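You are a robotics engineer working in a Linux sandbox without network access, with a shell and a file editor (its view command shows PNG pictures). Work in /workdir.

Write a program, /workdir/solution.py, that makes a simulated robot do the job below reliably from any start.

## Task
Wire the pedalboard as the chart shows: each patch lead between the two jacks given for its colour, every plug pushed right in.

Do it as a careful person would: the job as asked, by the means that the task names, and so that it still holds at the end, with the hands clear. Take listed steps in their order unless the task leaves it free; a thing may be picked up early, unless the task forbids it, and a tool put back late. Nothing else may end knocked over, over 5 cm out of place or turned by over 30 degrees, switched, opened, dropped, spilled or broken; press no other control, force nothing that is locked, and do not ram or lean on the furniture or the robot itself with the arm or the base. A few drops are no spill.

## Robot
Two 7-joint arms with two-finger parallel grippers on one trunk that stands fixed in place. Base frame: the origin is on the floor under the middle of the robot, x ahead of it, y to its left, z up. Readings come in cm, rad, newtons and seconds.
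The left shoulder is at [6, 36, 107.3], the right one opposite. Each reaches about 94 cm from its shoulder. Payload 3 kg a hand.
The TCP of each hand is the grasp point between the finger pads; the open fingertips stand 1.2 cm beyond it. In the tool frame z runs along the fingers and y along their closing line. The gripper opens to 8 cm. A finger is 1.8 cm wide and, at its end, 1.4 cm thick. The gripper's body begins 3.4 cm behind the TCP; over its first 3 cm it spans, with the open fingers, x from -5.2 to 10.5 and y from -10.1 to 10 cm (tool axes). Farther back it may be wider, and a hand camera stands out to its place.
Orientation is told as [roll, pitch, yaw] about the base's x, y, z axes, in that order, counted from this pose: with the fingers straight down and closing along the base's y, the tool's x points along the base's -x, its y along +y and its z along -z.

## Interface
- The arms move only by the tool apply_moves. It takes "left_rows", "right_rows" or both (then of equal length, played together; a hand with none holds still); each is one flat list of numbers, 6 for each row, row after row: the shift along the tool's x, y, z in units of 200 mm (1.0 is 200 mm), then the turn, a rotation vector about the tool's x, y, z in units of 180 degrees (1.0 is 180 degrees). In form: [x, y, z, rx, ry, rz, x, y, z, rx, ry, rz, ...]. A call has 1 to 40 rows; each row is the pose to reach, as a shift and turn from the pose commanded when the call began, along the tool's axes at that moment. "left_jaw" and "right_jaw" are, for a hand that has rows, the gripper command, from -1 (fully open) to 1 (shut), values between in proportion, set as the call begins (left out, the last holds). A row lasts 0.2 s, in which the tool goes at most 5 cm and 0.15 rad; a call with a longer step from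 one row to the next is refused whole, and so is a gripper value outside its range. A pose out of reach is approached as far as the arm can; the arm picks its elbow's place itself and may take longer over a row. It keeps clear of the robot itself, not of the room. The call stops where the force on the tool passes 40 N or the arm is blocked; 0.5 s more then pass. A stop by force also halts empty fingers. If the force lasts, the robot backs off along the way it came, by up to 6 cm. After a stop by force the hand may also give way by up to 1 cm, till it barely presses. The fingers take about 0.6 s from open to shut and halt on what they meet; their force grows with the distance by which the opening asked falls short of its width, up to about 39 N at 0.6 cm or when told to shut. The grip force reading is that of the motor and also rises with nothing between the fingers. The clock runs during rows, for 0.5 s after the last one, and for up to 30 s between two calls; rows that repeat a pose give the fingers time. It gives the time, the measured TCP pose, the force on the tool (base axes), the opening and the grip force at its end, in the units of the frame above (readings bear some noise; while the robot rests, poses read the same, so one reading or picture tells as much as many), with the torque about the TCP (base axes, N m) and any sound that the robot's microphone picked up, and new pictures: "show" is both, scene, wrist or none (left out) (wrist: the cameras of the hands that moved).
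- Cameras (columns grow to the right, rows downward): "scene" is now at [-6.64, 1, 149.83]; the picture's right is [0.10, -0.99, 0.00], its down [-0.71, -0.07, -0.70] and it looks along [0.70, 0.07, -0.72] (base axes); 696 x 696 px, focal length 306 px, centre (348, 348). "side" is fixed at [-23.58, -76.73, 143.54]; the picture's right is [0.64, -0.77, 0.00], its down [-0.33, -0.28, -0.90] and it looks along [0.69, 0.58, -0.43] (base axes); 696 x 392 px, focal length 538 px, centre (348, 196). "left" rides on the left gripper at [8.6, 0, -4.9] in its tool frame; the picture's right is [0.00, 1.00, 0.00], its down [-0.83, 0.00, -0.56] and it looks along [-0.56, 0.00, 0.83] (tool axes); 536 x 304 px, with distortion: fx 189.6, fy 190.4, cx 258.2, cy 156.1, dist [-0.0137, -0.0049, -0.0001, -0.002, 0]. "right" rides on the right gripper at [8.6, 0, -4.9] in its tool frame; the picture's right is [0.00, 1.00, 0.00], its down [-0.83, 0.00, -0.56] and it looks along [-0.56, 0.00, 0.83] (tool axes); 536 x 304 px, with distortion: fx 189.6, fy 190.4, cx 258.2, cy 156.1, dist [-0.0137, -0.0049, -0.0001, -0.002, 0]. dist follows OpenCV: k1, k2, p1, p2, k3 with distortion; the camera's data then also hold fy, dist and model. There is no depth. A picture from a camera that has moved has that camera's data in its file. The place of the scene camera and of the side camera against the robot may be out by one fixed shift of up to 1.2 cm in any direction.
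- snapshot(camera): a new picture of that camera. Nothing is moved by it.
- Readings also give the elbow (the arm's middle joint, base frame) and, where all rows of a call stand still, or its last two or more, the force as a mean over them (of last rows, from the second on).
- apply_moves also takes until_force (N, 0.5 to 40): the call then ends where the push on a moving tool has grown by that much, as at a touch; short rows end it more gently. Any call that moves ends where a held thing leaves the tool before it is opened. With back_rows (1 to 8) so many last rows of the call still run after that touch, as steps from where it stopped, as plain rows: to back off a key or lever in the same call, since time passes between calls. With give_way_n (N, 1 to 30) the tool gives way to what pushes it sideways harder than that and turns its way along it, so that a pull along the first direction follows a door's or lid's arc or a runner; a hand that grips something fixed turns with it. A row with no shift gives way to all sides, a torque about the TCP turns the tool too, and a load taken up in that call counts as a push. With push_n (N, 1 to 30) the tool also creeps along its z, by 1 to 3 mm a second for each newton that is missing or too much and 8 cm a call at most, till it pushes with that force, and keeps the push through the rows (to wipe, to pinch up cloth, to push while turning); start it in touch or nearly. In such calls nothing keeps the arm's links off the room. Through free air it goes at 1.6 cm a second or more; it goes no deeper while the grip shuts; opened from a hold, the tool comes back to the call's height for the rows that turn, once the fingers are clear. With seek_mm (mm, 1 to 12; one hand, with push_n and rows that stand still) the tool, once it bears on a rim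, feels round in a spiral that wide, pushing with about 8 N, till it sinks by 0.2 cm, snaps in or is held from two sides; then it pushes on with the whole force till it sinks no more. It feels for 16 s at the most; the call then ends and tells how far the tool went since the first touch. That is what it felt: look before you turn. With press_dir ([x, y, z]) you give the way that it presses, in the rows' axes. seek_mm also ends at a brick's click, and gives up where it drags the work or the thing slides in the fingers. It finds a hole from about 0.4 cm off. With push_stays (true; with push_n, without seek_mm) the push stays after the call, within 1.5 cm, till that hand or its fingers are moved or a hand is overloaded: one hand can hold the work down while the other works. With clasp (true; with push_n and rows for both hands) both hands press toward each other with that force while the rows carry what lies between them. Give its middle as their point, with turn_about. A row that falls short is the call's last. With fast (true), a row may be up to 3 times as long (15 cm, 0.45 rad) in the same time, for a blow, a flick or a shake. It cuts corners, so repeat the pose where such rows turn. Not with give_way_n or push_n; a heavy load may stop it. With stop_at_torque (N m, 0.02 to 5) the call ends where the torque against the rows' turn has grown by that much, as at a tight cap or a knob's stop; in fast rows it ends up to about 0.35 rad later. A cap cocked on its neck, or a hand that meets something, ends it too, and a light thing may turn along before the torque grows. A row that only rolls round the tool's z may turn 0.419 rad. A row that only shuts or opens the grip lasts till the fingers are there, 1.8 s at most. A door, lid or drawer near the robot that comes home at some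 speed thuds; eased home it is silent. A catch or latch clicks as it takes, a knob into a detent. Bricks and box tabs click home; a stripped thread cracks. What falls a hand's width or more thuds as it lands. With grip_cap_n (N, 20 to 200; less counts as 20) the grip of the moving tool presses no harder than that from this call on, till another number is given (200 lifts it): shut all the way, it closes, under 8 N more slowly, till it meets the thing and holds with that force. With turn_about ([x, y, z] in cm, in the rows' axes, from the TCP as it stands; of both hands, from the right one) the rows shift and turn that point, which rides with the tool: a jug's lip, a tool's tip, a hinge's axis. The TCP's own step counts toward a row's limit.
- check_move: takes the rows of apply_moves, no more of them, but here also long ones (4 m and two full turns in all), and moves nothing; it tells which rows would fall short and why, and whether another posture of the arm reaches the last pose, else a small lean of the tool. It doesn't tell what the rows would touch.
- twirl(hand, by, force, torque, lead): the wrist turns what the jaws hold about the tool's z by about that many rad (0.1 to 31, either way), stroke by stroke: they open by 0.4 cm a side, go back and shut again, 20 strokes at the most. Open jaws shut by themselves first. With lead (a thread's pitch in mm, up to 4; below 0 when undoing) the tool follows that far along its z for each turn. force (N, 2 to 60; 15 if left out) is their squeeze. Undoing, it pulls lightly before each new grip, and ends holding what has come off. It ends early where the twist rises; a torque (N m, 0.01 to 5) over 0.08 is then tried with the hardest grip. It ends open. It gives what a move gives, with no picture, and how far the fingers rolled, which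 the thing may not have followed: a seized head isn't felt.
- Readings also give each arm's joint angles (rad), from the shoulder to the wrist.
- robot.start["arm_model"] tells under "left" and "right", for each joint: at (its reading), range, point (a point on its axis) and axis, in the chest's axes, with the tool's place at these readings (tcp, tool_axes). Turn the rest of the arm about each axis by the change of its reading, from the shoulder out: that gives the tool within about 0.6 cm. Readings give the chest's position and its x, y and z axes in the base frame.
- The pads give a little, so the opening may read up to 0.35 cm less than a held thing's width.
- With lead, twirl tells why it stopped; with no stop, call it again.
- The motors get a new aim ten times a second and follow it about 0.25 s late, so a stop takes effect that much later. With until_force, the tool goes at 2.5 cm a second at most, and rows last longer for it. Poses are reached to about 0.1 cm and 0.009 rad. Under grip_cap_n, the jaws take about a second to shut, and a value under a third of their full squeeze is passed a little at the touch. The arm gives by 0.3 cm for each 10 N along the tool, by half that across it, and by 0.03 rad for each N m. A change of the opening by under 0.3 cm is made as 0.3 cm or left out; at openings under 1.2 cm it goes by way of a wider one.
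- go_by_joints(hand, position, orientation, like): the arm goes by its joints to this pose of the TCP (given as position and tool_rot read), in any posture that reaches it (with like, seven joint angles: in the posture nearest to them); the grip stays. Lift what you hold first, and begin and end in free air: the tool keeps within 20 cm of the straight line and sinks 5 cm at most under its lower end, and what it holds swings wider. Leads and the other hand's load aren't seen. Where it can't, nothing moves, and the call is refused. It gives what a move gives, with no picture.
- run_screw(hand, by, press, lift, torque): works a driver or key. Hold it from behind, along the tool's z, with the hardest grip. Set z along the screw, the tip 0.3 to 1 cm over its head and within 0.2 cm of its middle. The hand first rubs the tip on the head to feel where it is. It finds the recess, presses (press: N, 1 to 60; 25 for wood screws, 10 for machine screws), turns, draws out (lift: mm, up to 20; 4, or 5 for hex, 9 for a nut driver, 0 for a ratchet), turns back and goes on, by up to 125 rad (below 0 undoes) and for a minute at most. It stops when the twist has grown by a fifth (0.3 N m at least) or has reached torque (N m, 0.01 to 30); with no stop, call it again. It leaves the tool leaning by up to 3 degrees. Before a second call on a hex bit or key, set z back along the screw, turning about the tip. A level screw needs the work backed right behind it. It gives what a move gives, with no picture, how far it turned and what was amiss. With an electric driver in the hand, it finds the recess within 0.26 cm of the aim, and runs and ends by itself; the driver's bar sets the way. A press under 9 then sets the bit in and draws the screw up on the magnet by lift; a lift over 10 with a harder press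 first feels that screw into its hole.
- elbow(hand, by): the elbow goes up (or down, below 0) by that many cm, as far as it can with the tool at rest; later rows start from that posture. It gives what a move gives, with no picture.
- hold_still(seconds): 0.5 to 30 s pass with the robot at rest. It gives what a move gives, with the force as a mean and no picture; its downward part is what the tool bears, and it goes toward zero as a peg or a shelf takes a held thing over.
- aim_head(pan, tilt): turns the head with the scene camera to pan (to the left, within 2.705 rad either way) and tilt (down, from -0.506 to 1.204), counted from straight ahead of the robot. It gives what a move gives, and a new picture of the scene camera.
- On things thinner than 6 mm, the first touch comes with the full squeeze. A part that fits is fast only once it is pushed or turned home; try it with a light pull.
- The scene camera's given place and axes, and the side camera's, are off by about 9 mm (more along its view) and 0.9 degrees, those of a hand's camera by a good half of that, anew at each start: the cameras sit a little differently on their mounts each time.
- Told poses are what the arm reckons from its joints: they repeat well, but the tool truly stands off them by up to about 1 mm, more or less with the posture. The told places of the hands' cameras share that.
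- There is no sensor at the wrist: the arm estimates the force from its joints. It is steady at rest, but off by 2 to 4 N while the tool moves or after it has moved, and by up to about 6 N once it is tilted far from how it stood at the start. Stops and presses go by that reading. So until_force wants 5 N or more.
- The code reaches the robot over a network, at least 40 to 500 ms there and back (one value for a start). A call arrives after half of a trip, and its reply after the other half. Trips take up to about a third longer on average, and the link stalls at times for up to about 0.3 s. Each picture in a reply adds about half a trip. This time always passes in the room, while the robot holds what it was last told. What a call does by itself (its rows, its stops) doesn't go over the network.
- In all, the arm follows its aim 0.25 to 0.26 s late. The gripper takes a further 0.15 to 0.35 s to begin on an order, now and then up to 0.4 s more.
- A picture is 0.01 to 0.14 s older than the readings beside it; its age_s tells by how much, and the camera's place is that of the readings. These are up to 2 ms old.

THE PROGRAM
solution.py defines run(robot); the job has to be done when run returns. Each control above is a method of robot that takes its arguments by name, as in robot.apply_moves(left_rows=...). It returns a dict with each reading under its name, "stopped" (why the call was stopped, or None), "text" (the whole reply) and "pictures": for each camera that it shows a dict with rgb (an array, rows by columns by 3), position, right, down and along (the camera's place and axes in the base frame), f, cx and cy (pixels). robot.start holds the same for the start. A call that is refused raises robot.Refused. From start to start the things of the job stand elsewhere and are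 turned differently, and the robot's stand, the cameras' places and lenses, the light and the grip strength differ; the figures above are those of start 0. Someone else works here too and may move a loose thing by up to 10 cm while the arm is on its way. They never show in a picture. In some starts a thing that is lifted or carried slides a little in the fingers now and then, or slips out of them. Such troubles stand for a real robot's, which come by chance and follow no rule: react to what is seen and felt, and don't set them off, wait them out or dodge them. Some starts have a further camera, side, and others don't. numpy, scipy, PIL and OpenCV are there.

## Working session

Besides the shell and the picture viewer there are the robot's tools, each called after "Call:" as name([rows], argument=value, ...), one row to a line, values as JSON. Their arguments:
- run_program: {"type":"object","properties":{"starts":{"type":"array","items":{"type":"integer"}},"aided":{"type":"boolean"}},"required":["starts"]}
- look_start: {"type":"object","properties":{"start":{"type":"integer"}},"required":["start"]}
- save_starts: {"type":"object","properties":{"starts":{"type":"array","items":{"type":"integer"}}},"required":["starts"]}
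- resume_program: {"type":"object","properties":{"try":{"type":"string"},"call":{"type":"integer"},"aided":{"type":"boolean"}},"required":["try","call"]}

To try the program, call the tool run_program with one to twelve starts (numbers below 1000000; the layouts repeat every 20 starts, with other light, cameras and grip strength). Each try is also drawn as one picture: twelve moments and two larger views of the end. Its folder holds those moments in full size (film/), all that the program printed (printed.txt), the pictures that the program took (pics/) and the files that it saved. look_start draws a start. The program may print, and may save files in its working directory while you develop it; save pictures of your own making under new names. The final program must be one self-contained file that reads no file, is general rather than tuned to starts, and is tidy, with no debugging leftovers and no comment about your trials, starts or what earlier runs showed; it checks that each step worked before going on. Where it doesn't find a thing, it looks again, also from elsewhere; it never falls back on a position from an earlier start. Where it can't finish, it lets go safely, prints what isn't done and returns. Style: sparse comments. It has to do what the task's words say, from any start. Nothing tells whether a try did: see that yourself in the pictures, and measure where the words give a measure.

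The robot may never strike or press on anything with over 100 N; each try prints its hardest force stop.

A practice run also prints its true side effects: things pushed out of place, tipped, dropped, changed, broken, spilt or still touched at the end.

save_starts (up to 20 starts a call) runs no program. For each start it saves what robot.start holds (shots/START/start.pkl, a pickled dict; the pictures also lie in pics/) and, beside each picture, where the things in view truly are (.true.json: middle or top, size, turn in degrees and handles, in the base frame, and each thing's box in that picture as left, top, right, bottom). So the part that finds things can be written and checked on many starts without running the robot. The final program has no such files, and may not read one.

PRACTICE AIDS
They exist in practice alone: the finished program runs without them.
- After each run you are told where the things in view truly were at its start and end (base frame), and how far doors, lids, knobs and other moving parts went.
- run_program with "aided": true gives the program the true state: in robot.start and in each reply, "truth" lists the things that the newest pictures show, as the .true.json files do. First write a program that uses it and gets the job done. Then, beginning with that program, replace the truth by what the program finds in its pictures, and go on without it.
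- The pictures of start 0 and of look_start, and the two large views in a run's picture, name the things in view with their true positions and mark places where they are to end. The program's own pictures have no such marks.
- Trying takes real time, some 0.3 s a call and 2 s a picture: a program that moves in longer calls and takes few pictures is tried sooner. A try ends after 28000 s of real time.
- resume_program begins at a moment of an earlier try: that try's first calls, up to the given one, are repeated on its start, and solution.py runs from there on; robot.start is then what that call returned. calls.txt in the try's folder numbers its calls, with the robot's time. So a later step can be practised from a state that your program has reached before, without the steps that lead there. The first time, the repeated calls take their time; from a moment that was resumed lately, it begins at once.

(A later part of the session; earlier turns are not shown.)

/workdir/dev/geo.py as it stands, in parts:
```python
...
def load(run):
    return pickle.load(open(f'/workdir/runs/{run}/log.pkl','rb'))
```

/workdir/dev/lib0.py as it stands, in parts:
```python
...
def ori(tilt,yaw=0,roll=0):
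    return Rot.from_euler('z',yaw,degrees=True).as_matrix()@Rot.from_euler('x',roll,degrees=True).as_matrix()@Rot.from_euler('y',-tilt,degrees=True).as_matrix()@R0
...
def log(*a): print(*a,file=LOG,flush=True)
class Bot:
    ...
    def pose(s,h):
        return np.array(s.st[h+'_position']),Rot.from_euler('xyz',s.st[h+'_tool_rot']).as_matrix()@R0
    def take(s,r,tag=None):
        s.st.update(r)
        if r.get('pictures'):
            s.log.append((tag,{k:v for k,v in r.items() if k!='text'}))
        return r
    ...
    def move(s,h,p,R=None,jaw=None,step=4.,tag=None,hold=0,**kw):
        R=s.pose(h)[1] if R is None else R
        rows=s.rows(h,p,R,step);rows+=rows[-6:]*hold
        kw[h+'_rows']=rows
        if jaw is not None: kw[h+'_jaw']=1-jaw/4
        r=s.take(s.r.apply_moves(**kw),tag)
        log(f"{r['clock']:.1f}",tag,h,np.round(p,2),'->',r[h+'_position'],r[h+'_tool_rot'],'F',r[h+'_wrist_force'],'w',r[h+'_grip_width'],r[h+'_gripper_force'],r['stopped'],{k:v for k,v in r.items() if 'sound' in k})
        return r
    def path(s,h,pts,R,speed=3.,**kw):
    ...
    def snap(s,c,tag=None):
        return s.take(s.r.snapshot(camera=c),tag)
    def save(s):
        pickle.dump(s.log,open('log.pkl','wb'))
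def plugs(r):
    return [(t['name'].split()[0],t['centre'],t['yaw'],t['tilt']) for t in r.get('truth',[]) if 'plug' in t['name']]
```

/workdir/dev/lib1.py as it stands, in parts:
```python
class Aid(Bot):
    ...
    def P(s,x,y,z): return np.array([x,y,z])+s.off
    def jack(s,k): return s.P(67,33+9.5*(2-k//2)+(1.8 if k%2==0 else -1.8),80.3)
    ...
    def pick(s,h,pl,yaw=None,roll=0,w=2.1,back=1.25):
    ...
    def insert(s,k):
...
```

```bash
cd /workdir; python -c "
import json
for s in range(20):
    T=json.load(open(f'shots/{s}/pics/000_scene.true.json'))['things']
    try: T+=json.load(open(f'shots/{s}/pics/000_side.true.json'))['things']
    except: pass
    p=[t for t in T if t['name']=='pedalboard'];g=[t['centre'] for t in T if t['name']=='green jack plug']
    print(s,[(t['centre'],t['yaw']) for t in p[:1]],g[:2])
"
```

```text
0 [] [[73.7, -8.6, 76.6], [73.7, -12.1, 76.6]]
1 [([72.8, 23.0, 80.1], -90.0)] [[73.7, -13.6, 76.6], [73.7, -17.0, 76.6]]
2 [] [[78.7, -8.6, 76.6], [78.7, -12.0, 76.6]]
3 [([72.8, 33.0, 80.1], -90.0)] [[73.7, -3.6, 76.6], [73.7, -7.0, 76.6]]
4 [([67.8, 18.0, 80.1], -90.0)] [[68.7, -18.6, 76.6], [68.7, -22.0, 76.6]]
5 [] [[73.7, -18.6, 76.6], [73.7, -22.0, 76.6]]
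6 [] [[64.9, -8.5, 76.6], [64.9, -12.0, 76.6]]
7 [([67.8, 23.0, 80.1], -90.0)] [[68.7, -13.6, 76.6], [68.7, -17.1, 76.6]]
8 [] [[73.7, -18.6, 76.6], [73.7, -22.0, 76.6]]
9 [] [[83.7, 1.4, 76.6], [83.7, -2.1, 76.6]]
10 [([72.8, 18.0, 80.1], -90.0)] [[73.7, -18.6, 76.6], [73.7, -22.0, 76.6]]
11 [([62.2, 34.8, 80.1], -89.0)] [[63.7, -3.6, 76.6], [63.7, -7.0, 76.6]]
12 [] [[73.7, -13.6, 76.6], [73.7, -17.1, 76.6]]
13 [([72.8, 28.0, 80.1], -90.0)] [[73.7, -8.6, 76.6], [73.7, -12.0, 76.6]]
14 [([72.8, 23.0, 80.1], -90.0)] [[73.7, -13.6, 76.6], [73.7, -17.1, 76.6]]
15 [] [[73.7, -3.6, 76.6], [73.7, -7.1, 76.6]]
16 [] [[83.7, -13.6, 76.6], [83.7, -17.0, 76.6]]
17 [] [[74.1, -18.9, 76.6], [74.2, -22.4, 76.6]]
18 [] [[63.7, -8.6, 76.6], [63.7, -12.0, 76.6]]
19 [([67.8, 18.0, 80.1], -90.0)] [[68.7, -18.6, 76.6], [68.7, -22.0, 76.6]]
```

```bash
cd /workdir; cat > dev/e10.py <<'EOF'
def run(robot):
    b=Bot(robot);h='left';R=ori(15);t0=time.time()
    b.move('right',[45,-55,105],ori(0));b.move('left',[42,55,110],ori(0))
    robot.aim_head(pan=0.3,tilt=0.8)
    r=b.snap('scene');robot.start['truth']=r['truth'];st=b.st
    b=Aid(robot);b.st=st;P=b.P
    g=max([p for c,p,_,_ in plugs(r) if c=='green'],key=lambda p:p[1])
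    yaw=[t['yaw'] for t in r['truth'] if t['name']=='pedalboard'][0]+90
    j=b.jack(5)+[0,0,0.84]
    def rel(ds,rots=None,**kw):
        Rc=b.pose(h)[1];rots=rots or [(0,0,0)]*len(ds)
        rows=[float(v) for d,w in zip(ds,rots) for v in np.r_[Rc.T@np.array(d,float)/20,Rc.T@np.array(w,float)/180]]
        r=b.take(robot.apply_moves(left_rows=rows,**kw))
        log('    ',f"{r['clock']:.1f}",np.round(np.array(r['left_position'])-j,2),r['left_tool_rot'],r['left_wrist_force'],r['left_moment'],r['left_grip_width'],r['left_gripper_force'],r.get('heard') or '',(r['stopped'] or '')[:60])
        return r
    def state():
        r=b.snap('left')
        log('  STATE',[(np.round(np.array(p)-b.off,1).tolist(),t) for c,p,y,t in plugs(r) if c=='green' and p[2]>78],[(np.round(t['centre']-b.off,1).tolist(),t['yaw']) for t in r['truth'] if 'board' in t['name']])
    try:
        b.move(h,P(60,10,100),R)
        b.pick(h,(np.array(g),0,90))
        j[2]=80.3+b.pose(h)[0][2]-76.6;log('JZ',j,b.pose(h)[0],b.st['left_tool_rot'],yaw)
        b.path(h,[P(70,-3.6,86),P(60,4,92),P(60,25,95),j+[-7,0,1],j+[-6.5,0,0]],R,speed=4)
        for name,dy,dz,dp,dw in [('nom',0,0,0,0),('z+.1',0,.1,0,0),('y+',.12,0,0,0),('y-',-.12,0,0,0),('yaw+',0,0,0,1),('p+1',0,0,1,0),('nom',0,0,0,0),('z+.2',0,.2,0,0),('p-1',0,0,-1,0),('z-.1',0,-.1,0,0),('nom',0,0,0,0)]:
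            log('==',name)
            Rk=ori(15+dp,dw);o=np.array([0,dy-np.radians(dw)*3.5,dz-np.radians(dp)*3.5])
            b.move(h,j+o+[-6.0,0,0],Rk,step=0.5)
            rel([(0.3,0,0),(0.6,0,0)])
            q,Rm=b.pose(h);d=j+o+[-3.0,0,0]-q;w=np.degrees(Rot.from_matrix(Rk@Rm.T).as_rotvec())
            rel([d*k/5 for k in (1,2,3,4,5)],[w*u for u in (.5,1,1,1,1)])
            rel([(0.25,0,0),(0.5,0,0),(0.8,0,0)])
            rel([(-1.1*k,0,0) for k in (1,2,3,4)])
        state()
        log('== full')
        rel([(0.7*k,0,0) for k in (1,2,3,4,5)])
        for i in range(7):
            r=rel([(0.175,0,0),(0.35,0,0)])
            if r.get('heard') or r['left_wrist_force'][0]<-23: break
        state()
        print(time.time()-t0)
    finally:
        b.save()
EOF
cat dev/lib0.py dev/lib1.py dev/e10.py > solution.py
```

```text
(no output)
```

Call:
run_program(starts=[3,13,1,15,0,6,18,12], aided=true)

```text
start 3: the program crashed; ended at 6 s after 4 calls; force stops 0; side effects: none; picture: runs/012_start3/film.png
truly, at the start (base frame, cm): red patch lead middle [61.7, -12.5, 76.2]; red jack plug middle [73.7, -10.8, 76.6], turned -90.0 degrees; red jack plug middle [73.7, -14.2, 76.6], turned -90.0 degrees; yellow patch lead middle [61.7, 1.9, 76.2]; yellow jack plug middle [73.7, 3.6, 76.6], turned -90.0 degrees; yellow jack plug middle [73.7, 0.2, 76.6], turned -90.0 degrees; blue patch lead middle [61.7, -26.9, 76.2]; blue jack plug middle [73.7, -25.2, 76.6], turned -90.0 degrees; blue jack plug middle [73.7, -28.6, 76.6], turned -90.0 degrees; green patch lead middle [61.7, -5.3, 76.2]; green jack plug middle [73.7, -3.6, 76.6], turned -90.0 degrees; green jack plug middle [73.7, -7.0, 76.6], turned -90.0 degrees; white patch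 lead middle [61.7, -19.7, 76.2]; white jack plug middle [73.7, -18.0, 76.6], turned -90.0 degrees; white jack plug middle [73.7, -21.4, 76.6], turned -90.0 degrees; pedalboard middle [72.8, 33.0, 80.1], turned -90.0 degrees
truly, at the end (base frame, cm): red patch lead middle [61.7, -12.5, 76.2]; red jack plug middle [73.7, -10.8, 76.6], turned -90.0 degrees; red jack plug middle [73.7, -14.2, 76.6], turned -90.0 degrees; yellow patch lead middle [61.7, 1.9, 76.2]; yellow jack plug middle [73.7, 3.6, 76.6], turned -90.0 degrees; yellow jack plug middle [73.7, 0.2, 76.6], turned -90.0 degrees; blue patch lead middle [61.7, -26.9, 76.2]; blue jack plug middle [73.7, -25.2, 76.6], turned -90.0 degrees; blue jack plug middle [73.7, -28.6, 76.6], turned -90.0 degrees; green patch lead middle [61.7, -5.3, 76.2]; green jack plug middle [73.7, -3.6, 76.6], turned -90.0 degrees; green jack plug middle [73.7, -7.0, 76.6], turned -90.0 degrees; white patch lead middle [61.7, -19.7, 76.2]; white jack plug middle [73.7, -18.0, 76.6], turned -90.0 degrees; white jack plug middle [73.7, -21.4, 76.6], turned -90.0 degrees; tax form middle [58.5, -77.0, 75.6], its own corners [[42.1, -71.0, 73.5], [48.6, -91.6, 75.1], [75.1, -83.0, 75.8], [68.4, -62.4, 75.8]], 100% lying open
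Traceback (most recent call last):
  File "solution.py", line 105, in run
    b=Aid(robot);b.st=st;P=b.P
  File "solution.py", line 58, in __init__
    t=[x for x in robot.start['truth'] if x['name']=='pedalboard'][0]
      ~~~~~~~~~~~~~~~~~~~~~~~~~~~~~~~~~~~~~~~~~~~~~~~~~~~~~~~~~~~~^^^
IndexError: list index out of range

start 13: the program crashed; ended at 8 s after 4 calls; force stops 0; side effects: none; picture: runs/012_start13/film.png
truly, at the start (base frame, cm): red patch lead middle [61.7, -17.5, 76.2]; red jack plug middle [73.7, -15.8, 76.6], turned -90.0 degrees; red jack plug middle [73.7, -19.2, 76.6], turned -90.0 degrees; yellow patch lead middle [61.7, -3.1, 76.2]; yellow jack plug middle [73.7, -1.4, 76.6], turned -90.0 degrees; yellow jack plug middle [73.7, -4.8, 76.6], turned -90.0 degrees; blue patch lead middle [61.7, -31.9, 76.2]; blue jack plug middle [73.7, -30.2, 76.6], turned -90.0 degrees; blue jack plug middle [73.7, -33.6, 76.6], turned -90.0 degrees; green patch lead middle [61.7, -10.3, 76.2]; green jack plug middle [73.7, -8.6, 76.6], turned -90.0 degrees; green jack plug middle [73.7, -12.0, 76.6], turned -90.0 degrees; white patch lead middle [61.7, -24.7, 76.2]; white jack plug middle [73.7, -23.0, 76.6], turned -90.0 degrees; white jack plug middle [73.7, -26.4, 76.6], turned -90.0 degrees; pedalboard middle [72.8, 28.0, 80.1], turned -90.0 degrees
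truly, at the end (base frame, cm): red patch lead middle [61.7, -17.5, 76.2]; red jack plug middle [73.7, -15.8, 76.6], turned -90.0 degrees; red jack plug middle [73.7, -19.2, 76.6], turned -90.0 degrees; yellow patch lead middle [61.7, -3.1, 76.2]; yellow jack plug middle [73.7, -1.4, 76.6], turned -90.0 degrees; yellow jack plug middle [73.7, -4.8, 76.6], turned -90.0 degrees; blue patch lead middle [61.7, -31.9, 76.2]; blue jack plug middle [73.7, -30.2, 76.6], turned -90.0 degrees; blue jack plug middle [73.7, -33.6, 76.6], turned -90.0 degrees; green patch lead middle [61.7, -10.3, 76.2]; green jack plug middle [73.7, -8.6, 76.6], turned -90.0 degrees; green jack plug middle [73.7, -12.0, 76.6], turned -90.0 degrees; white patch lead middle [61.7, -24.7, 76.2]; white jack plug middle [73.7, -23.0, 76.6], turned -90.0 degrees; white jack plug middle [73.7, -26.4, 76.6], turned -90.0 degrees; tax form middle [58.5, -82.0, 75.6], its own corners [[42.1, -76.0, 73.5], [48.6, -96.6, 75.1], [75.1, -88.0, 75.8], [68.4, -67.4, 75.8]], 100% lying open
Traceback (most recent call last):
  File "solution.py", line 105, in run
    b=Aid(robot);b.st=st;P=b.P
  File "solution.py", line 58, in __init__
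    t=[x for x in robot.start['truth'] if x['name']=='pedalboard'][0]
      ~~~~~~~~~~~~~~~~~~~~~~~~~~~~~~~~~~~~~~~~~~~~~~~~~~~~~~~~~~~~^^^
IndexError: list index out of range

start 1: the program crashed; ended at 7 s after 4 calls; force stops 0; side effects: none; picture: runs/012_start1/film.png
truly, at the start (base frame, cm): red patch lead middle [61.7, -22.5, 76.2]; red jack plug middle [73.7, -20.8, 76.6], turned -90.0 degrees; red jack plug middle [73.7, -24.2, 76.6], turned -90.0 degrees; yellow patch lead middle [61.7, -8.1, 76.2]; yellow jack plug middle [73.7, -6.4, 76.6], turned -90.0 degrees; yellow jack plug middle [73.7, -9.8, 76.6], turned -90.0 degrees; blue patch lead middle [61.7, -36.9, 76.2]; blue jack plug middle [73.7, -35.2, 76.6], turned -90.0 degrees; blue jack plug middle [73.7, -38.6, 76.6], turned -90.0 degrees; green patch lead middle [61.7, -15.3, 76.2]; green jack plug middle [73.7, -13.6, 76.6], turned -90.0 degrees; green jack plug middle [73.7, -17.0, 76.6], turned -90.0 degrees; white patch lead middle [61.7, -29.7, 76.2]; white jack plug middle [73.7, -28.0, 76.6], turned -90.0 degrees; white jack plug middle [73.7, -31.4, 76.6], turned -90.0 degrees; pedalboard middle [72.8, 23.0, 80.1], turned -90.0 degrees
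truly, at the end (base frame, cm): red patch lead middle [61.7, -22.5, 76.2]; red jack plug middle [73.7, -20.8, 76.6], turned -90.0 degrees; red jack plug middle [73.7, -24.2, 76.6], turned -90.0 degrees; yellow patch lead middle [61.7, -8.1, 76.2]; yellow jack plug middle [73.7, -6.4, 76.6], turned -90.0 degrees; yellow jack plug middle [73.7, -9.8, 76.6], turned -90.0 degrees; blue patch lead middle [61.7, -36.9, 76.2]; blue jack plug middle [73.7, -35.2, 76.6], turned -90.0 degrees; blue jack plug middle [73.7, -38.6, 76.6], turned -90.0 degrees; green patch lead middle [61.7, -15.3, 76.2]; green jack plug middle [73.7, -13.6, 76.6], turned -90.0 degrees; green jack plug middle [73.7, -17.0, 76.6], turned -90.0 degrees; white patch lead middle [61.7, -29.7, 76.2]; white jack plug middle [73.7, -28.0, 76.6], turned -90.0 degrees; white jack plug middle [73.7, -31.4, 76.6], turned -90.0 degrees
Traceback (most recent call last):
  File "solution.py", line 105, in run
    b=Aid(robot);b.st=st;P=b.P
  File "solution.py", line 58, in __init__
    t=[x for x in robot.start['truth'] if x['name']=='pedalboard'][0]
      ~~~~~~~~~~~~~~~~~~~~~~~~~~~~~~~~~~~~~~~~~~~~~~~~~~~~~~~~~~~~^^^
IndexError: list index out of range

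start 15: the program crashed; ended at 6 s after 4 calls; force stops 0; side effects: none; picture: runs/012_start15/film.png
truly, at the start (base frame, cm): red patch lead middle [61.7, -12.5, 76.2]; red jack plug middle [73.7, -10.8, 76.6], turned -90.0 degrees; red jack plug middle [73.7, -14.3, 76.6], turned -90.0 degrees; yellow patch lead middle [61.7, 1.9, 76.2]; yellow jack plug middle [73.8, 3.6, 76.6], turned -90.0 degrees; yellow jack plug middle [73.7, 0.1, 76.6], turned -90.0 degrees; blue patch lead middle [61.7, -27.0, 76.2]; blue jack plug middle [73.7, -25.2, 76.6], turned -90.0 degrees; blue jack plug middle [73.7, -28.7, 76.6], turned -90.0 degrees; green patch lead middle [61.7, -5.3, 76.2]; green jack plug middle [73.7, -3.6, 76.6], turned -90.0 degrees; green jack plug middle [73.7, -7.1, 76.6], turned -90.0 degrees; white patch lead middle [61.7, -19.7, 76.2]; white jack plug middle [73.7, -18.0, 76.6], turned -90.0 degrees; white jack plug middle [73.7, -21.5, 76.6], turned -90.0 degrees; wiring board middle [66.5, 33.0, 75.4], turned -90.0 degrees
truly, at the end (base frame, cm): red patch lead middle [61.7, -12.5, 76.2]; red jack plug middle [73.7, -10.8, 76.6], turned -90.0 degrees; red jack plug middle [73.7, -14.3, 76.6], turned -90.0 degrees; yellow patch lead middle [61.7, 1.9, 76.2]; yellow jack plug middle [73.8, 3.6, 76.6], turned -90.0 degrees; yellow jack plug middle [73.7, 0.1, 76.6], turned -90.0 degrees; blue patch lead middle [61.7, -27.0, 76.2]; blue jack plug middle [73.7, -25.2, 76.6], turned -90.0 degrees; blue jack plug middle [73.7, -28.7, 76.6], turned -90.0 degrees; green patch lead middle [61.7, -5.3, 76.2]; green jack plug middle [73.7, -3.6, 76.6], turned -90.0 degrees; green jack plug middle [73.7, -7.1, 76.6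], turned -90.0 degrees; white patch lead middle [61.7, -19.7, 76.2]; white jack plug middle [73.7, -18.0, 76.6], turned -90.0 degrees; white jack plug middle [73.7, -21.5, 76.6], turned -90.0 degrees; tax form middle [58.5, -77.0, 75.6], its own corners [[42.1, -71.0, 73.5], [48.6, -91.6, 75.1], [75.1, -83.0, 75.8], [68.4, -62.4, 75.8]], 100% lying open
Traceback (most recent call last):
  File "solution.py", line 105, in run
    b=Aid(robot);b.st=st;P=b.P
  File "solution.py", line 58, in __init__
    t=[x for x in robot.start['truth'] if x['name']=='pedalboard'][0]
      ~~~~~~~~~~~~~~~~~~~~~~~~~~~~~~~~~~~~~~~~~~~~~~~~~~~~~~~~~~~~^^^
IndexError: list index out of range

start 0: the program crashed; ended at 7 s after 4 calls; force stops 0; side effects: none; picture: runs/012_start0/film.png
truly, at the start (base frame, cm): red patch lead middle [61.7, -17.5, 76.2]; red jack plug middle [73.7, -15.8, 76.6], turned -90.0 degrees; red jack plug middle [73.7, -19.3, 76.6], turned -90.0 degrees; yellow patch lead middle [61.7, -3.1, 76.2]; yellow jack plug middle [73.7, -1.4, 76.6], turned -90.0 degrees; yellow jack plug middle [73.7, -4.9, 76.6], turned -90.0 degrees; blue patch lead middle [61.7, -32.0, 76.2]; blue jack plug middle [73.7, -30.2, 76.6], turned -90.0 degrees; blue jack plug middle [73.7, -33.7, 76.6], turned -90.0 degrees; green patch lead middle [61.7, -10.3, 76.2]; green jack plug middle [73.7, -8.6, 76.6], turned -90.0 degrees; green jack plug middle [73.7, -12.1, 76.6], turned -90.0 degrees; white patch lead middle [61.7, -24.7, 76.2]; white jack plug middle [73.7, -23.0, 76.6], turned -90.0 degrees; white jack plug middle [73.7, -26.5, 76.6], turned -90.0 degrees; lead board middle [65.3, -17.5, 75.4], turned -90.0 degrees
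truly, at the end (base frame, cm): red patch lead middle [61.7, -17.5, 76.2]; red jack plug middle [73.7, -15.8, 76.6], turned -90.0 degrees; red jack plug middle [73.7, -19.3, 76.6], turned -90.0 degrees; yellow patch lead middle [61.7, -3.1, 76.2]; yellow jack plug middle [73.7, -1.4, 76.6], turned -90.0 degrees; yellow jack plug middle [73.7, -4.9, 76.6], turned -90.0 degrees; blue patch lead middle [61.7, -32.0, 76.2]; blue jack plug middle [73.7, -30.2, 76.6], turned -90.0 degrees; blue jack plug middle [73.7, -33.7, 76.6], turned -90.0 degrees; green patch lead middle [61.7, -10.3, 76.2]; green jack plug middle [73.7, -8.6, 76.6], turned -90.0 degrees; green jack plug middle [73.7, -12.1, 76.6], turned -90.0 degrees; white patch lead middle [61.7, -24.7, 76.2]; white jack plug middle [73.7, -23.0, 76.6], turned -90.0 degrees; white jack plug middle [73.7, -26.5, 76.6], turned -90.0 degrees; tax form middle [58.5, -82.0, 75.6], its own corners [[42.1, -76.0, 73.5], [48.6, -96.6, 75.1], [75.1, -88.0, 75.8], [68.4, -67.4, 75.8]], 100% lying open
Traceback (most recent call last):
  File "solution.py", line 105, in run
    b=Aid(robot);b.st=st;P=b.P
  File "solution.py", line 58, in __init__
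    t=[x for x in robot.start['truth'] if x['name']=='pedalboard'][0]
      ~~~~~~~~~~~~~~~~~~~~~~~~~~~~~~~~~~~~~~~~~~~~~~~~~~~~~~~~~~~~^^^
IndexError: list index out of range

start 6: the program crashed; ended at 8 s after 4 calls; force stops 0; side effects: none; picture: runs/012_start6/film.png
truly, at the start (base frame, cm): red patch lead middle [52.9, -17.4, 76.2]; red jack plug middle [64.9, -15.7, 76.6], turned -90.0 degrees; red jack plug middle [64.9, -19.2, 76.6], turned -90.0 degrees; yellow patch lead middle [52.9, -3.0, 76.2]; yellow jack plug middle [65.0, -1.3, 76.6], turned -90.0 degrees; yellow jack plug middle [65.0, -4.8, 76.6], turned -90.0 degrees; blue patch lead middle [52.9, -31.9, 76.2]; blue jack plug middle [64.9, -30.1, 76.6], turned -90.0 degrees; blue jack plug middle [64.9, -33.6, 76.6], turned -90.0 degrees; green patch lead middle [52.9, -10.2, 76.2]; green jack plug middle [64.9, -8.5, 76.6], turned -90.0 degrees; green jack plug middle [64.9, -12.0, 76.6], turned -90.0 degrees; white patch lead middle [52.8, -24.6, 76.2]; white jack plug middle [64.9, -22.9, 76.6], turned -90.0 degrees; white jack plug middle [64.9, -26.4, 76.6], turned -90.0 degrees; lead board middle [56.5, -17.4, 75.4], turned -90.0 degrees
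truly, at the end (base frame, cm): red patch lead middle [52.9, -17.4, 76.2]; red jack plug middle [64.9, -15.7, 76.6], turned -90.0 degrees; red jack plug middle [64.9, -19.2, 76.6], turned -90.0 degrees; yellow patch lead middle [52.9, -3.0, 76.2]; yellow jack plug middle [65.0, -1.3, 76.6], turned -90.0 degrees; yellow jack plug middle [65.0, -4.8, 76.6], turned -90.0 degrees; blue patch lead middle [52.9, -31.9, 76.2]; blue jack plug middle [64.9, -30.1, 76.6], turned -90.0 degrees; blue jack plug middle [64.9, -33.6, 76.6], turned -90.0 degrees; green patch lead middle [52.9, -10.2, 76.2]; green jack plug middle [64.9, -8.5, 76.6], turned -90.0 degrees; green jack plug middle [64.9, -12.0, 76.6], turned -90.0 degrees; white patch lead middle [52.8, -24.6, 76.2]; white jack plug middle [64.9, -22.9, 76.6], turned -90.0 degrees; white jack plug middle [64.9, -26.4, 76.6], turned -90.0 degrees; wad of receipts middle [58.0, -77.0, 75.4], turned -76.0 degrees
Traceback (most recent call last):
  File "solution.py", line 105, in run
    b=Aid(robot);b.st=st;P=b.P
  File "solution.py", line 58, in __init__
    t=[x for x in robot.start['truth'] if x['name']=='pedalboard'][0]
      ~~~~~~~~~~~~~~~~~~~~~~~~~~~~~~~~~~~~~~~~~~~~~~~~~~~~~~~~~~~~^^^
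IndexError: list index out of range

start 18: the program crashed; ended at 6 s after 4 calls; force stops 0; side effects: none; picture: runs/012_start18/film.png
truly, at the start (base frame, cm): red patch lead middle [51.7, -17.5, 76.2]; red jack plug middle [63.7, -15.8, 76.6], turned -90.0 degrees; red jack plug middle [63.7, -19.2, 76.6], turned -90.0 degrees; yellow patch lead middle [51.7, -3.1, 76.2]; yellow jack plug middle [63.7, -1.4, 76.6], turned -90.0 degrees; yellow jack plug middle [63.7, -4.8, 76.6], turned -90.0 degrees; blue patch lead middle [51.7, -31.9, 76.2]; blue jack plug middle [63.7, -30.2, 76.6], turned -90.0 degrees; blue jack plug middle [63.7, -33.6, 76.6], turned -90.0 degrees; green patch lead middle [51.7, -10.3, 76.2]; green jack plug middle [63.7, -8.6, 76.6], turned -90.0 degrees; green jack plug middle [63.7, -12.0, 76.6], turned -90.0 degrees; white patch lead middle [51.7, -24.7, 76.2]; white jack plug middle [63.7, -23.0, 76.6], turned -90.0 degrees; white jack plug middle [63.7, -26.4, 76.6], turned -90.0 degrees; wiring chart middle [77.9, -17.5, 89.3], turned -90.0 degrees
truly, at the end (base frame, cm): red patch lead middle [51.7, -17.5, 76.2]; red jack plug middle [63.7, -15.8, 76.6], turned -90.0 degrees; red jack plug middle [63.7, -19.2, 76.6], turned -90.0 degrees; yellow patch lead middle [51.7, -3.1, 76.2]; yellow jack plug middle [63.7, -1.4, 76.6], turned -90.0 degrees; yellow jack plug middle [63.7, -4.8, 76.6], turned -90.0 degrees; blue patch lead middle [51.7, -31.9, 76.2]; blue jack plug middle [63.7, -30.2, 76.6], turned -90.0 degrees; blue jack plug middle [63.7, -33.6, 76.6], turned -90.0 degrees; green patch lead middle [51.7, -10.3, 76.2]; green jack plug middle [63.7, -8.6, 76.6], turned -90.0 degrees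; green jack plug middle [63.7, -12.0, 76.6], turned -90.0 degrees; white patch lead middle [51.7, -24.7, 76.2]; white jack plug middle [63.7, -23.0, 76.6], turned -90.0 degrees; white jack plug middle [63.7, -26.4, 76.6], turned -90.0 degrees; wad of receipts middle [58.0, -77.0, 75.4], turned -76.0 degrees
Traceback (most recent call last):
  File "solution.py", line 105, in run
    b=Aid(robot);b.st=st;P=b.P
  File "solution.py", line 58, in __init__
    t=[x for x in robot.start['truth'] if x['name']=='pedalboard'][0]
      ~~~~~~~~~~~~~~~~~~~~~~~~~~~~~~~~~~~~~~~~~~~~~~~~~~~~~~~~~~~~^^^
IndexError: list index out of range

start 12: the program crashed; ended at 7 s after 4 calls; force stops 0; side effects: none; picture: runs/012_start12/film.png
truly, at the start (base frame, cm): red patch lead middle [61.7, -22.5, 76.2]; red jack plug middle [73.7, -20.8, 76.6], turned -90.0 degrees; red jack plug middle [73.7, -24.3, 76.6], turned -90.0 degrees; yellow patch lead middle [61.7, -8.1, 76.2]; yellow jack plug middle [73.7, -6.4, 76.6], turned -90.0 degrees; yellow jack plug middle [73.7, -9.9, 76.6], turned -90.0 degrees; blue patch lead middle [61.7, -37.0, 76.2]; blue jack plug middle [73.7, -35.2, 76.6], turned -90.0 degrees; blue jack plug middle [73.7, -38.7, 76.6], turned -90.0 degrees; green patch lead middle [61.7, -15.3, 76.2]; green jack plug middle [73.7, -13.6, 76.6], turned -90.0 degrees; green jack plug middle [73.7, -17.1, 76.6], turned -90.0 degrees; white patch lead middle [61.7, -29.7, 76.2]; white jack plug middle [73.7, -28.0, 76.6], turned -90.0 degrees; white jack plug middle [73.7, -31.5, 76.6], turned -90.0 degrees; lead board middle [65.3, -22.5, 75.4], turned -90.0 degrees
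truly, at the end (base frame, cm): red patch lead middle [61.7, -22.5, 76.2]; red jack plug middle [73.7, -20.8, 76.6], turned -90.0 degrees; red jack plug middle [73.7, -24.3, 76.6], turned -90.0 degrees; yellow patch lead middle [61.7, -8.1, 76.2]; yellow jack plug middle [73.7, -6.4, 76.6], turned -90.0 degrees; yellow jack plug middle [73.7, -9.9, 76.6], turned -90.0 degrees; blue patch lead middle [61.7, -37.0, 76.2]; blue jack plug middle [73.7, -35.2, 76.6], turned -90.0 degrees; blue jack plug middle [73.7, -38.7, 76.6], turned -90.0 degrees; green patch lead middle [61.7, -15.3, 76.2]; green jack plug middle [73.7, -13.6, 76.6], turned -90.0 degrees; green jack plug middle [73.7, -17.1, 76.6], turned -90.0 degrees; white patch lead middle [61.7, -29.7, 76.2]; white jack plug middle [73.7, -28.0, 76.6], turned -90.0 degrees; white jack plug middle [73.7, -31.5, 76.6], turned -90.0 degrees
Traceback (most recent call last):
  File "solution.py", line 105, in run
    b=Aid(robot);b.st=st;P=b.P
  File "solution.py", line 58, in __init__
    t=[x for x in robot.start['truth'] if x['name']=='pedalboard'][0]
      ~~~~~~~~~~~~~~~~~~~~~~~~~~~~~~~~~~~~~~~~~~~~~~~~~~~~~~~~~~~~^^^
IndexError: list index out of range
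```

```bash
cd /workdir; python - <<'EOF'
s=open('dev/e10.py').read()
a=s.index("    b=Bot(robot)");z=s.index("    j=b.jack(5)")
s=s[:a]+"""    h='left';R=ori(15);t0=time.time();yaw=0
    g=max([p for c,p,_,_ in plugs(robot.start) if c=='green'],key=lambda p:p[1])
    robot.start['truth'].insert(0,{'name':'pedalboard','centre':[round(g[0]-0.9,1),round(g[1]+36.6,1)]})
    b=Aid(robot);P=b.P
    b.move('right',[45,-55,105],ori(0))
"""+s[z:]
open('dev/e10.py','w').write(s)
EOF
cat dev/lib0.py dev/lib1.py dev/e10.py > solution.py; python -m py_compile solution.py
```

```text
(no output)
```

Call:
run_program(starts=[3,13,1,15,0,18], aided=true)

```text
start 3: the program ran to its end; ended at 94 s after 68 calls; force stops 0; side effects: rig green lead a is still touched; picture: runs/013_start3/film.png
truly, at the start (base frame, cm): red patch lead middle [61.7, -12.5, 76.2]; red jack plug middle [73.7, -10.8, 76.6], turned -90.0 degrees; red jack plug middle [73.7, -14.2, 76.6], turned -90.0 degrees; yellow patch lead middle [61.7, 1.9, 76.2]; yellow jack plug middle [73.7, 3.6, 76.6], turned -90.0 degrees; yellow jack plug middle [73.7, 0.2, 76.6], turned -90.0 degrees; blue patch lead middle [61.7, -26.9, 76.2]; blue jack plug middle [73.7, -25.2, 76.6], turned -90.0 degrees; blue jack plug middle [73.7, -28.6, 76.6], turned -90.0 degrees; green patch lead middle [61.7, -5.3, 76.2]; green jack plug middle [73.7, -3.6, 76.6], turned -90.0 degrees; green jack plug middle [73.7, -7.0, 76.6], turned -90.0 degrees; white patch lead middle [61.7, -19.7, 76.2]; white jack plug middle [73.7, -18.0, 76.6], turned -90.0 degrees; white jack plug middle [73.7, -21.4, 76.6], turned -90.0 degrees; pedalboard middle [72.8, 33.0, 80.1], turned -90.0 degrees
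truly, at the end (base frame, cm): red patch lead middle [61.7, -12.5, 76.2]; red jack plug middle [73.7, -10.8, 76.6], turned -90.0 degrees; red jack plug middle [73.7, -14.2, 76.6], turned -90.0 degrees; yellow patch lead middle [61.6, 2.3, 76.2]; yellow jack plug middle [73.7, 3.7, 76.6], turned -90.0 degrees; yellow jack plug middle [73.5, 0.3, 76.6], turned -100.0 degrees; blue patch lead middle [61.7, -26.9, 76.2]; blue jack plug middle [73.7, -25.2, 76.6], turned -90.0 degrees; blue jack plug middle [73.7, -28.6, 76.6], turned -90.0 degrees; green patch lead middle [56.4, 19.0, 77.2]; green jack plug middle [65.3, 31.0, 80.3], turned -90.0 degrees; green jack plug middle [64.1, 2.0, 76.8], turned -155.0 degrees; white patch lead middle [61.7, -19.7, 76.2]; white jack plug middle [73.7, -18.0, 76.6], turned -90.0 degrees; white jack plug middle [73.7, -21.4, 76.6], turned -90.0 degrees; wiring board middle [66.7, 33.0, 75.4], turned -90.0 degrees
527.1388003826141

start 13: the program ran to its end; ended at 103 s after 72 calls; force stops 0; side effects: rig green lead a is still touched; picture: runs/013_start13/film.png
truly, at the start (base frame, cm): red patch lead middle [61.7, -17.5, 76.2]; red jack plug middle [73.7, -15.8, 76.6], turned -90.0 degrees; red jack plug middle [73.7, -19.2, 76.6], turned -90.0 degrees; yellow patch lead middle [61.7, -3.1, 76.2]; yellow jack plug middle [73.7, -1.4, 76.6], turned -90.0 degrees; yellow jack plug middle [73.7, -4.8, 76.6], turned -90.0 degrees; blue patch lead middle [61.7, -31.9, 76.2]; blue jack plug middle [73.7, -30.2, 76.6], turned -90.0 degrees; blue jack plug middle [73.7, -33.6, 76.6], turned -90.0 degrees; green patch lead middle [61.7, -10.3, 76.2]; green jack plug middle [73.7, -8.6, 76.6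], turned -90.0 degrees; green jack plug middle [73.7, -12.0, 76.6], turned -90.0 degrees; white patch lead middle [61.7, -24.7, 76.2]; white jack plug middle [73.7, -23.0, 76.6], turned -90.0 degrees; white jack plug middle [73.7, -26.4, 76.6], turned -90.0 degrees; pedalboard middle [72.8, 28.0, 80.1], turned -90.0 degrees
truly, at the end (base frame, cm): red patch lead middle [61.7, -17.5, 76.2]; red jack plug middle [73.7, -15.8, 76.6], turned -90.0 degrees; red jack plug middle [73.7, -19.2, 76.6], turned -90.0 degrees; yellow patch lead middle [61.7, -2.8, 76.2]; yellow jack plug middle [73.7, -1.4, 76.6], turned -91.0 degrees; yellow jack plug middle [73.7, -4.8, 76.6], turned -96.0 degrees; blue patch lead middle [61.7, -31.9, 76.2]; blue jack plug middle [73.7, -30.2, 76.6], turned -90.0 degrees; blue jack plug middle [73.7, -33.6, 76.6], turned -90.0 degrees; green patch lead middle [56.6, 14.3, 77.2]; green jack plug middle [66.7, 26.2, 80.3], turned -90.0 degrees; green jack plug middle [63.3, -2.9, 76.8], turned -153.0 degrees; white patch lead middle [61.7, -24.7, 76.2]; white jack plug middle [73.7, -23.0, 76.6], turned -90.0 degrees; white jack plug middle [73.7, -26.4, 76.6], turned -90.0 degrees; wiring board middle [66.5, 28.0, 75.4], turned -90.0 degrees
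562.7310810089111

start 1: the program ran to its end; ended at 90 s after 67 calls; force stops 0; side effects: rig green lead a is still touched; picture: runs/013_start1/film.png
truly, at the start (base frame, cm): red patch lead middle [61.7, -22.5, 76.2]; red jack plug middle [73.7, -20.8, 76.6], turned -90.0 degrees; red jack plug middle [73.7, -24.2, 76.6], turned -90.0 degrees; yellow patch lead middle [61.7, -8.1, 76.2]; yellow jack plug middle [73.7, -6.4, 76.6], turned -90.0 degrees; yellow jack plug middle [73.7, -9.8, 76.6], turned -90.0 degrees; blue patch lead middle [61.7, -36.9, 76.2]; blue jack plug middle [73.7, -35.2, 76.6], turned -90.0 degrees; blue jack plug middle [73.7, -38.6, 76.6], turned -90.0 degrees; green patch lead middle [61.7, -15.3, 76.2]; green jack plug middle [73.7, -13.6, 76.6], turned -90.0 degrees; green jack plug middle [73.7, -17.0, 76.6], turned -90.0 degrees; white patch lead middle [61.7, -29.7, 76.2]; white jack plug middle [73.7, -28.0, 76.6], turned -90.0 degrees; white jack plug middle [73.7, -31.4, 76.6], turned -90.0 degrees; pedalboard middle [72.8, 23.0, 80.1], turned -90.0 degrees
truly, at the end (base frame, cm): red patch lead middle [61.7, -22.5, 76.2]; red jack plug middle [73.7, -20.8, 76.6], turned -90.0 degrees; red jack plug middle [73.7, -24.2, 76.6], turned -90.0 degrees; yellow patch lead middle [61.6, -7.7, 76.2]; yellow jack plug middle [73.7, -6.3, 76.6], turned -90.0 degrees; yellow jack plug middle [73.6, -9.8, 76.6], turned -99.0 degrees; blue patch lead middle [61.7, -36.9, 76.2]; blue jack plug middle [73.7, -35.2, 76.6], turned -90.0 degrees; blue jack plug middle [73.7, -38.6, 76.6], turned -90.0 degrees; green patch lead middle [57.2, 8.6, 77.0]; green jack plug middle [65.1, 20.8, 80.3],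 turned -89.0 degrees; green jack plug middle [64.8, -8.5, 77.0], turned -158.0 degrees; white patch lead middle [61.7, -29.7, 76.2]; white jack plug middle [73.7, -28.0, 76.6], turned -90.0 degrees; white jack plug middle [73.7, -31.4, 76.6], turned -90.0 degrees; wiring board middle [66.7, 23.0, 75.4], turned -90.0 degrees
490.9894380569458

start 15: the program ran to its end; ended at 87 s after 70 calls; force stops 0; side effects: rig green lead a is still touched; picture: runs/013_start15/film.png
truly, at the start (base frame, cm): red patch lead middle [61.7, -12.5, 76.2]; red jack plug middle [73.7, -10.8, 76.6], turned -90.0 degrees; red jack plug middle [73.7, -14.3, 76.6], turned -90.0 degrees; yellow patch lead middle [61.7, 1.9, 76.2]; yellow jack plug middle [73.8, 3.6, 76.6], turned -90.0 degrees; yellow jack plug middle [73.7, 0.1, 76.6], turned -90.0 degrees; blue patch lead middle [61.7, -27.0, 76.2]; blue jack plug middle [73.7, -25.2, 76.6], turned -90.0 degrees; blue jack plug middle [73.7, -28.7, 76.6], turned -90.0 degrees; green patch lead middle [61.7, -5.3, 76.2]; green jack plug middle [73.7, -3.6, 76.6], turned -90.0 degrees; green jack plug middle [73.7, -7.1, 76.6], turned -90.0 degrees; white patch lead middle [61.7, -19.7, 76.2]; white jack plug middle [73.7, -18.0, 76.6], turned -90.0 degrees; white jack plug middle [73.7, -21.5, 76.6], turned -90.0 degrees; wiring board middle [66.5, 33.0, 75.4], turned -90.0 degrees
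truly, at the end (base frame, cm): red patch lead middle [61.7, -12.5, 76.2]; red jack plug middle [73.7, -10.8, 76.6], turned -90.0 degrees; red jack plug middle [73.7, -14.3, 76.6], turned -90.0 degrees; yellow patch lead middle [61.6, 2.2, 76.2]; yellow jack plug middle [73.7, 3.6, 76.6], turned -92.0 degrees; yellow jack plug middle [73.6, 0.1, 76.6], turned -95.0 degrees; blue patch lead middle [61.7, -27.0, 76.2]; blue jack plug middle [73.7, -25.2, 76.6], turned -90.0 degrees; blue jack plug middle [73.7, -28.7, 76.6], turned -90.0 degrees; green patch lead middle [56.9, 19.5, 77.2]; green jack plug middle [66.7, 31.2, 80.3], turned -90.0 degrees; green jack plug middle [63.9, 2.5, 76.8], turned -155.0 degrees; white patch lead middle [61.7, -19.7, 76.2]; white jack plug middle [73.7, -18.0, 76.6], turned -90.0 degrees; white jack plug middle [73.7, -21.5, 76.6], turned -90.0 degrees; wiring board middle [66.5, 33.0, 75.4], turned -90.0 degrees
501.1051013469696

start 0: the program ran to its end; ended at 120 s after 70 calls; force stops 0; side effects: rig green lead a is still touched; picture: runs/013_start0/film.png
truly, at the start (base frame, cm): red patch lead middle [61.7, -17.5, 76.2]; red jack plug middle [73.7, -15.8, 76.6], turned -90.0 degrees; red jack plug middle [73.7, -19.3, 76.6], turned -90.0 degrees; yellow patch lead middle [61.7, -3.1, 76.2]; yellow jack plug middle [73.7, -1.4, 76.6], turned -90.0 degrees; yellow jack plug middle [73.7, -4.9, 76.6], turned -90.0 degrees; blue patch lead middle [61.7, -32.0, 76.2]; blue jack plug middle [73.7, -30.2, 76.6], turned -90.0 degrees; blue jack plug middle [73.7, -33.7, 76.6], turned -90.0 degrees; green patch lead middle [61.7, -10.3, 76.2]; green jack plug middle [73.7, -8.6, 76.6], turned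 -90.0 degrees; green jack plug middle [73.7, -12.1, 76.6], turned -90.0 degrees; white patch lead middle [61.7, -24.7, 76.2]; white jack plug middle [73.7, -23.0, 76.6], turned -90.0 degrees; white jack plug middle [73.7, -26.5, 76.6], turned -90.0 degrees; lead board middle [65.3, -17.5, 75.4], turned -90.0 degrees
truly, at the end (base frame, cm): red patch lead middle [61.7, -17.5, 76.2]; red jack plug middle [73.7, -15.8, 76.6], turned -90.0 degrees; red jack plug middle [73.7, -19.3, 76.6], turned -90.0 degrees; yellow patch lead middle [61.6, -2.8, 76.2]; yellow jack plug middle [73.7, -1.4, 76.6], turned -90.0 degrees; yellow jack plug middle [73.5, -4.9, 76.6], turned -97.0 degrees; blue patch lead middle [61.7, -32.0, 76.2]; blue jack plug middle [73.7, -30.2, 76.6], turned -90.0 degrees; blue jack plug middle [73.7, -33.7, 76.6], turned -90.0 degrees; green patch lead middle [56.4, 14.1, 77.1]; green jack plug middle [65.7, 26.2, 80.3], turned -90.0 degrees; green jack plug middle [63.7, -2.8, 76.8], turned -154.0 degrees; white patch lead middle [61.7, -24.7, 76.2]; white jack plug middle [73.7, -23.0, 76.6], turned -90.0 degrees; white jack plug middle [73.7, -26.5, 76.6], turned -90.0 degrees; wiring board middle [66.6, 28.0, 75.4], turned -90.0 degrees
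566.2725868225098

start 18: the program ran to its end; ended at 98 s after 72 calls; force stops 0; side effects: rig green lead a is still touched; picture: runs/013_start18/film.png
truly, at the start (base frame, cm): red patch lead middle [51.7, -17.5, 76.2]; red jack plug middle [63.7, -15.8, 76.6], turned -90.0 degrees; red jack plug middle [63.7, -19.2, 76.6], turned -90.0 degrees; yellow patch lead middle [51.7, -3.1, 76.2]; yellow jack plug middle [63.7, -1.4, 76.6], turned -90.0 degrees; yellow jack plug middle [63.7, -4.8, 76.6], turned -90.0 degrees; blue patch lead middle [51.7, -31.9, 76.2]; blue jack plug middle [63.7, -30.2, 76.6], turned -90.0 degrees; blue jack plug middle [63.7, -33.6, 76.6], turned -90.0 degrees; green patch lead middle [51.7, -10.3, 76.2]; green jack plug middle [63.7, -8.6, 76.6], turned -90.0 degrees; green jack plug middle [63.7, -12.0, 76.6], turned -90.0 degrees; white patch lead middle [51.7, -24.7, 76.2]; white jack plug middle [63.7, -23.0, 76.6], turned -90.0 degrees; white jack plug middle [63.7, -26.4, 76.6], turned -90.0 degrees; wiring chart middle [77.9, -17.5, 89.3], turned -90.0 degrees
truly, at the end (base frame, cm): red patch lead middle [51.7, -17.5, 76.2]; red jack plug middle [63.7, -15.8, 76.6], turned -90.0 degrees; red jack plug middle [63.7, -19.2, 76.6], turned -90.0 degrees; yellow patch lead middle [51.7, -2.9, 76.2]; yellow jack plug middle [63.7, -1.3, 76.6], turned -91.0 degrees; yellow jack plug middle [63.7, -4.9, 76.6], turned -93.0 degrees; blue patch lead middle [51.7, -31.9, 76.2]; blue jack plug middle [63.7, -30.2, 76.6], turned -90.0 degrees; blue jack plug middle [63.7, -33.6, 76.6], turned -90.0 degrees; green patch lead middle [46.9, 14.5, 76.9]; green jack plug middle [57.1, 26.0, 80.5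], turned -90.0 degrees; green jack plug middle [53.4, -2.6, 76.8], turned -155.0 degrees; white patch lead middle [51.7, -24.7, 76.2]; white jack plug middle [63.7, -23.0, 76.6], turned -90.0 degrees; white jack plug middle [63.7, -26.4, 76.6], turned -90.0 degrees; wiring board middle [56.3, 29.6, 75.4], turned -90.0 degrees
511.54445576667786
```

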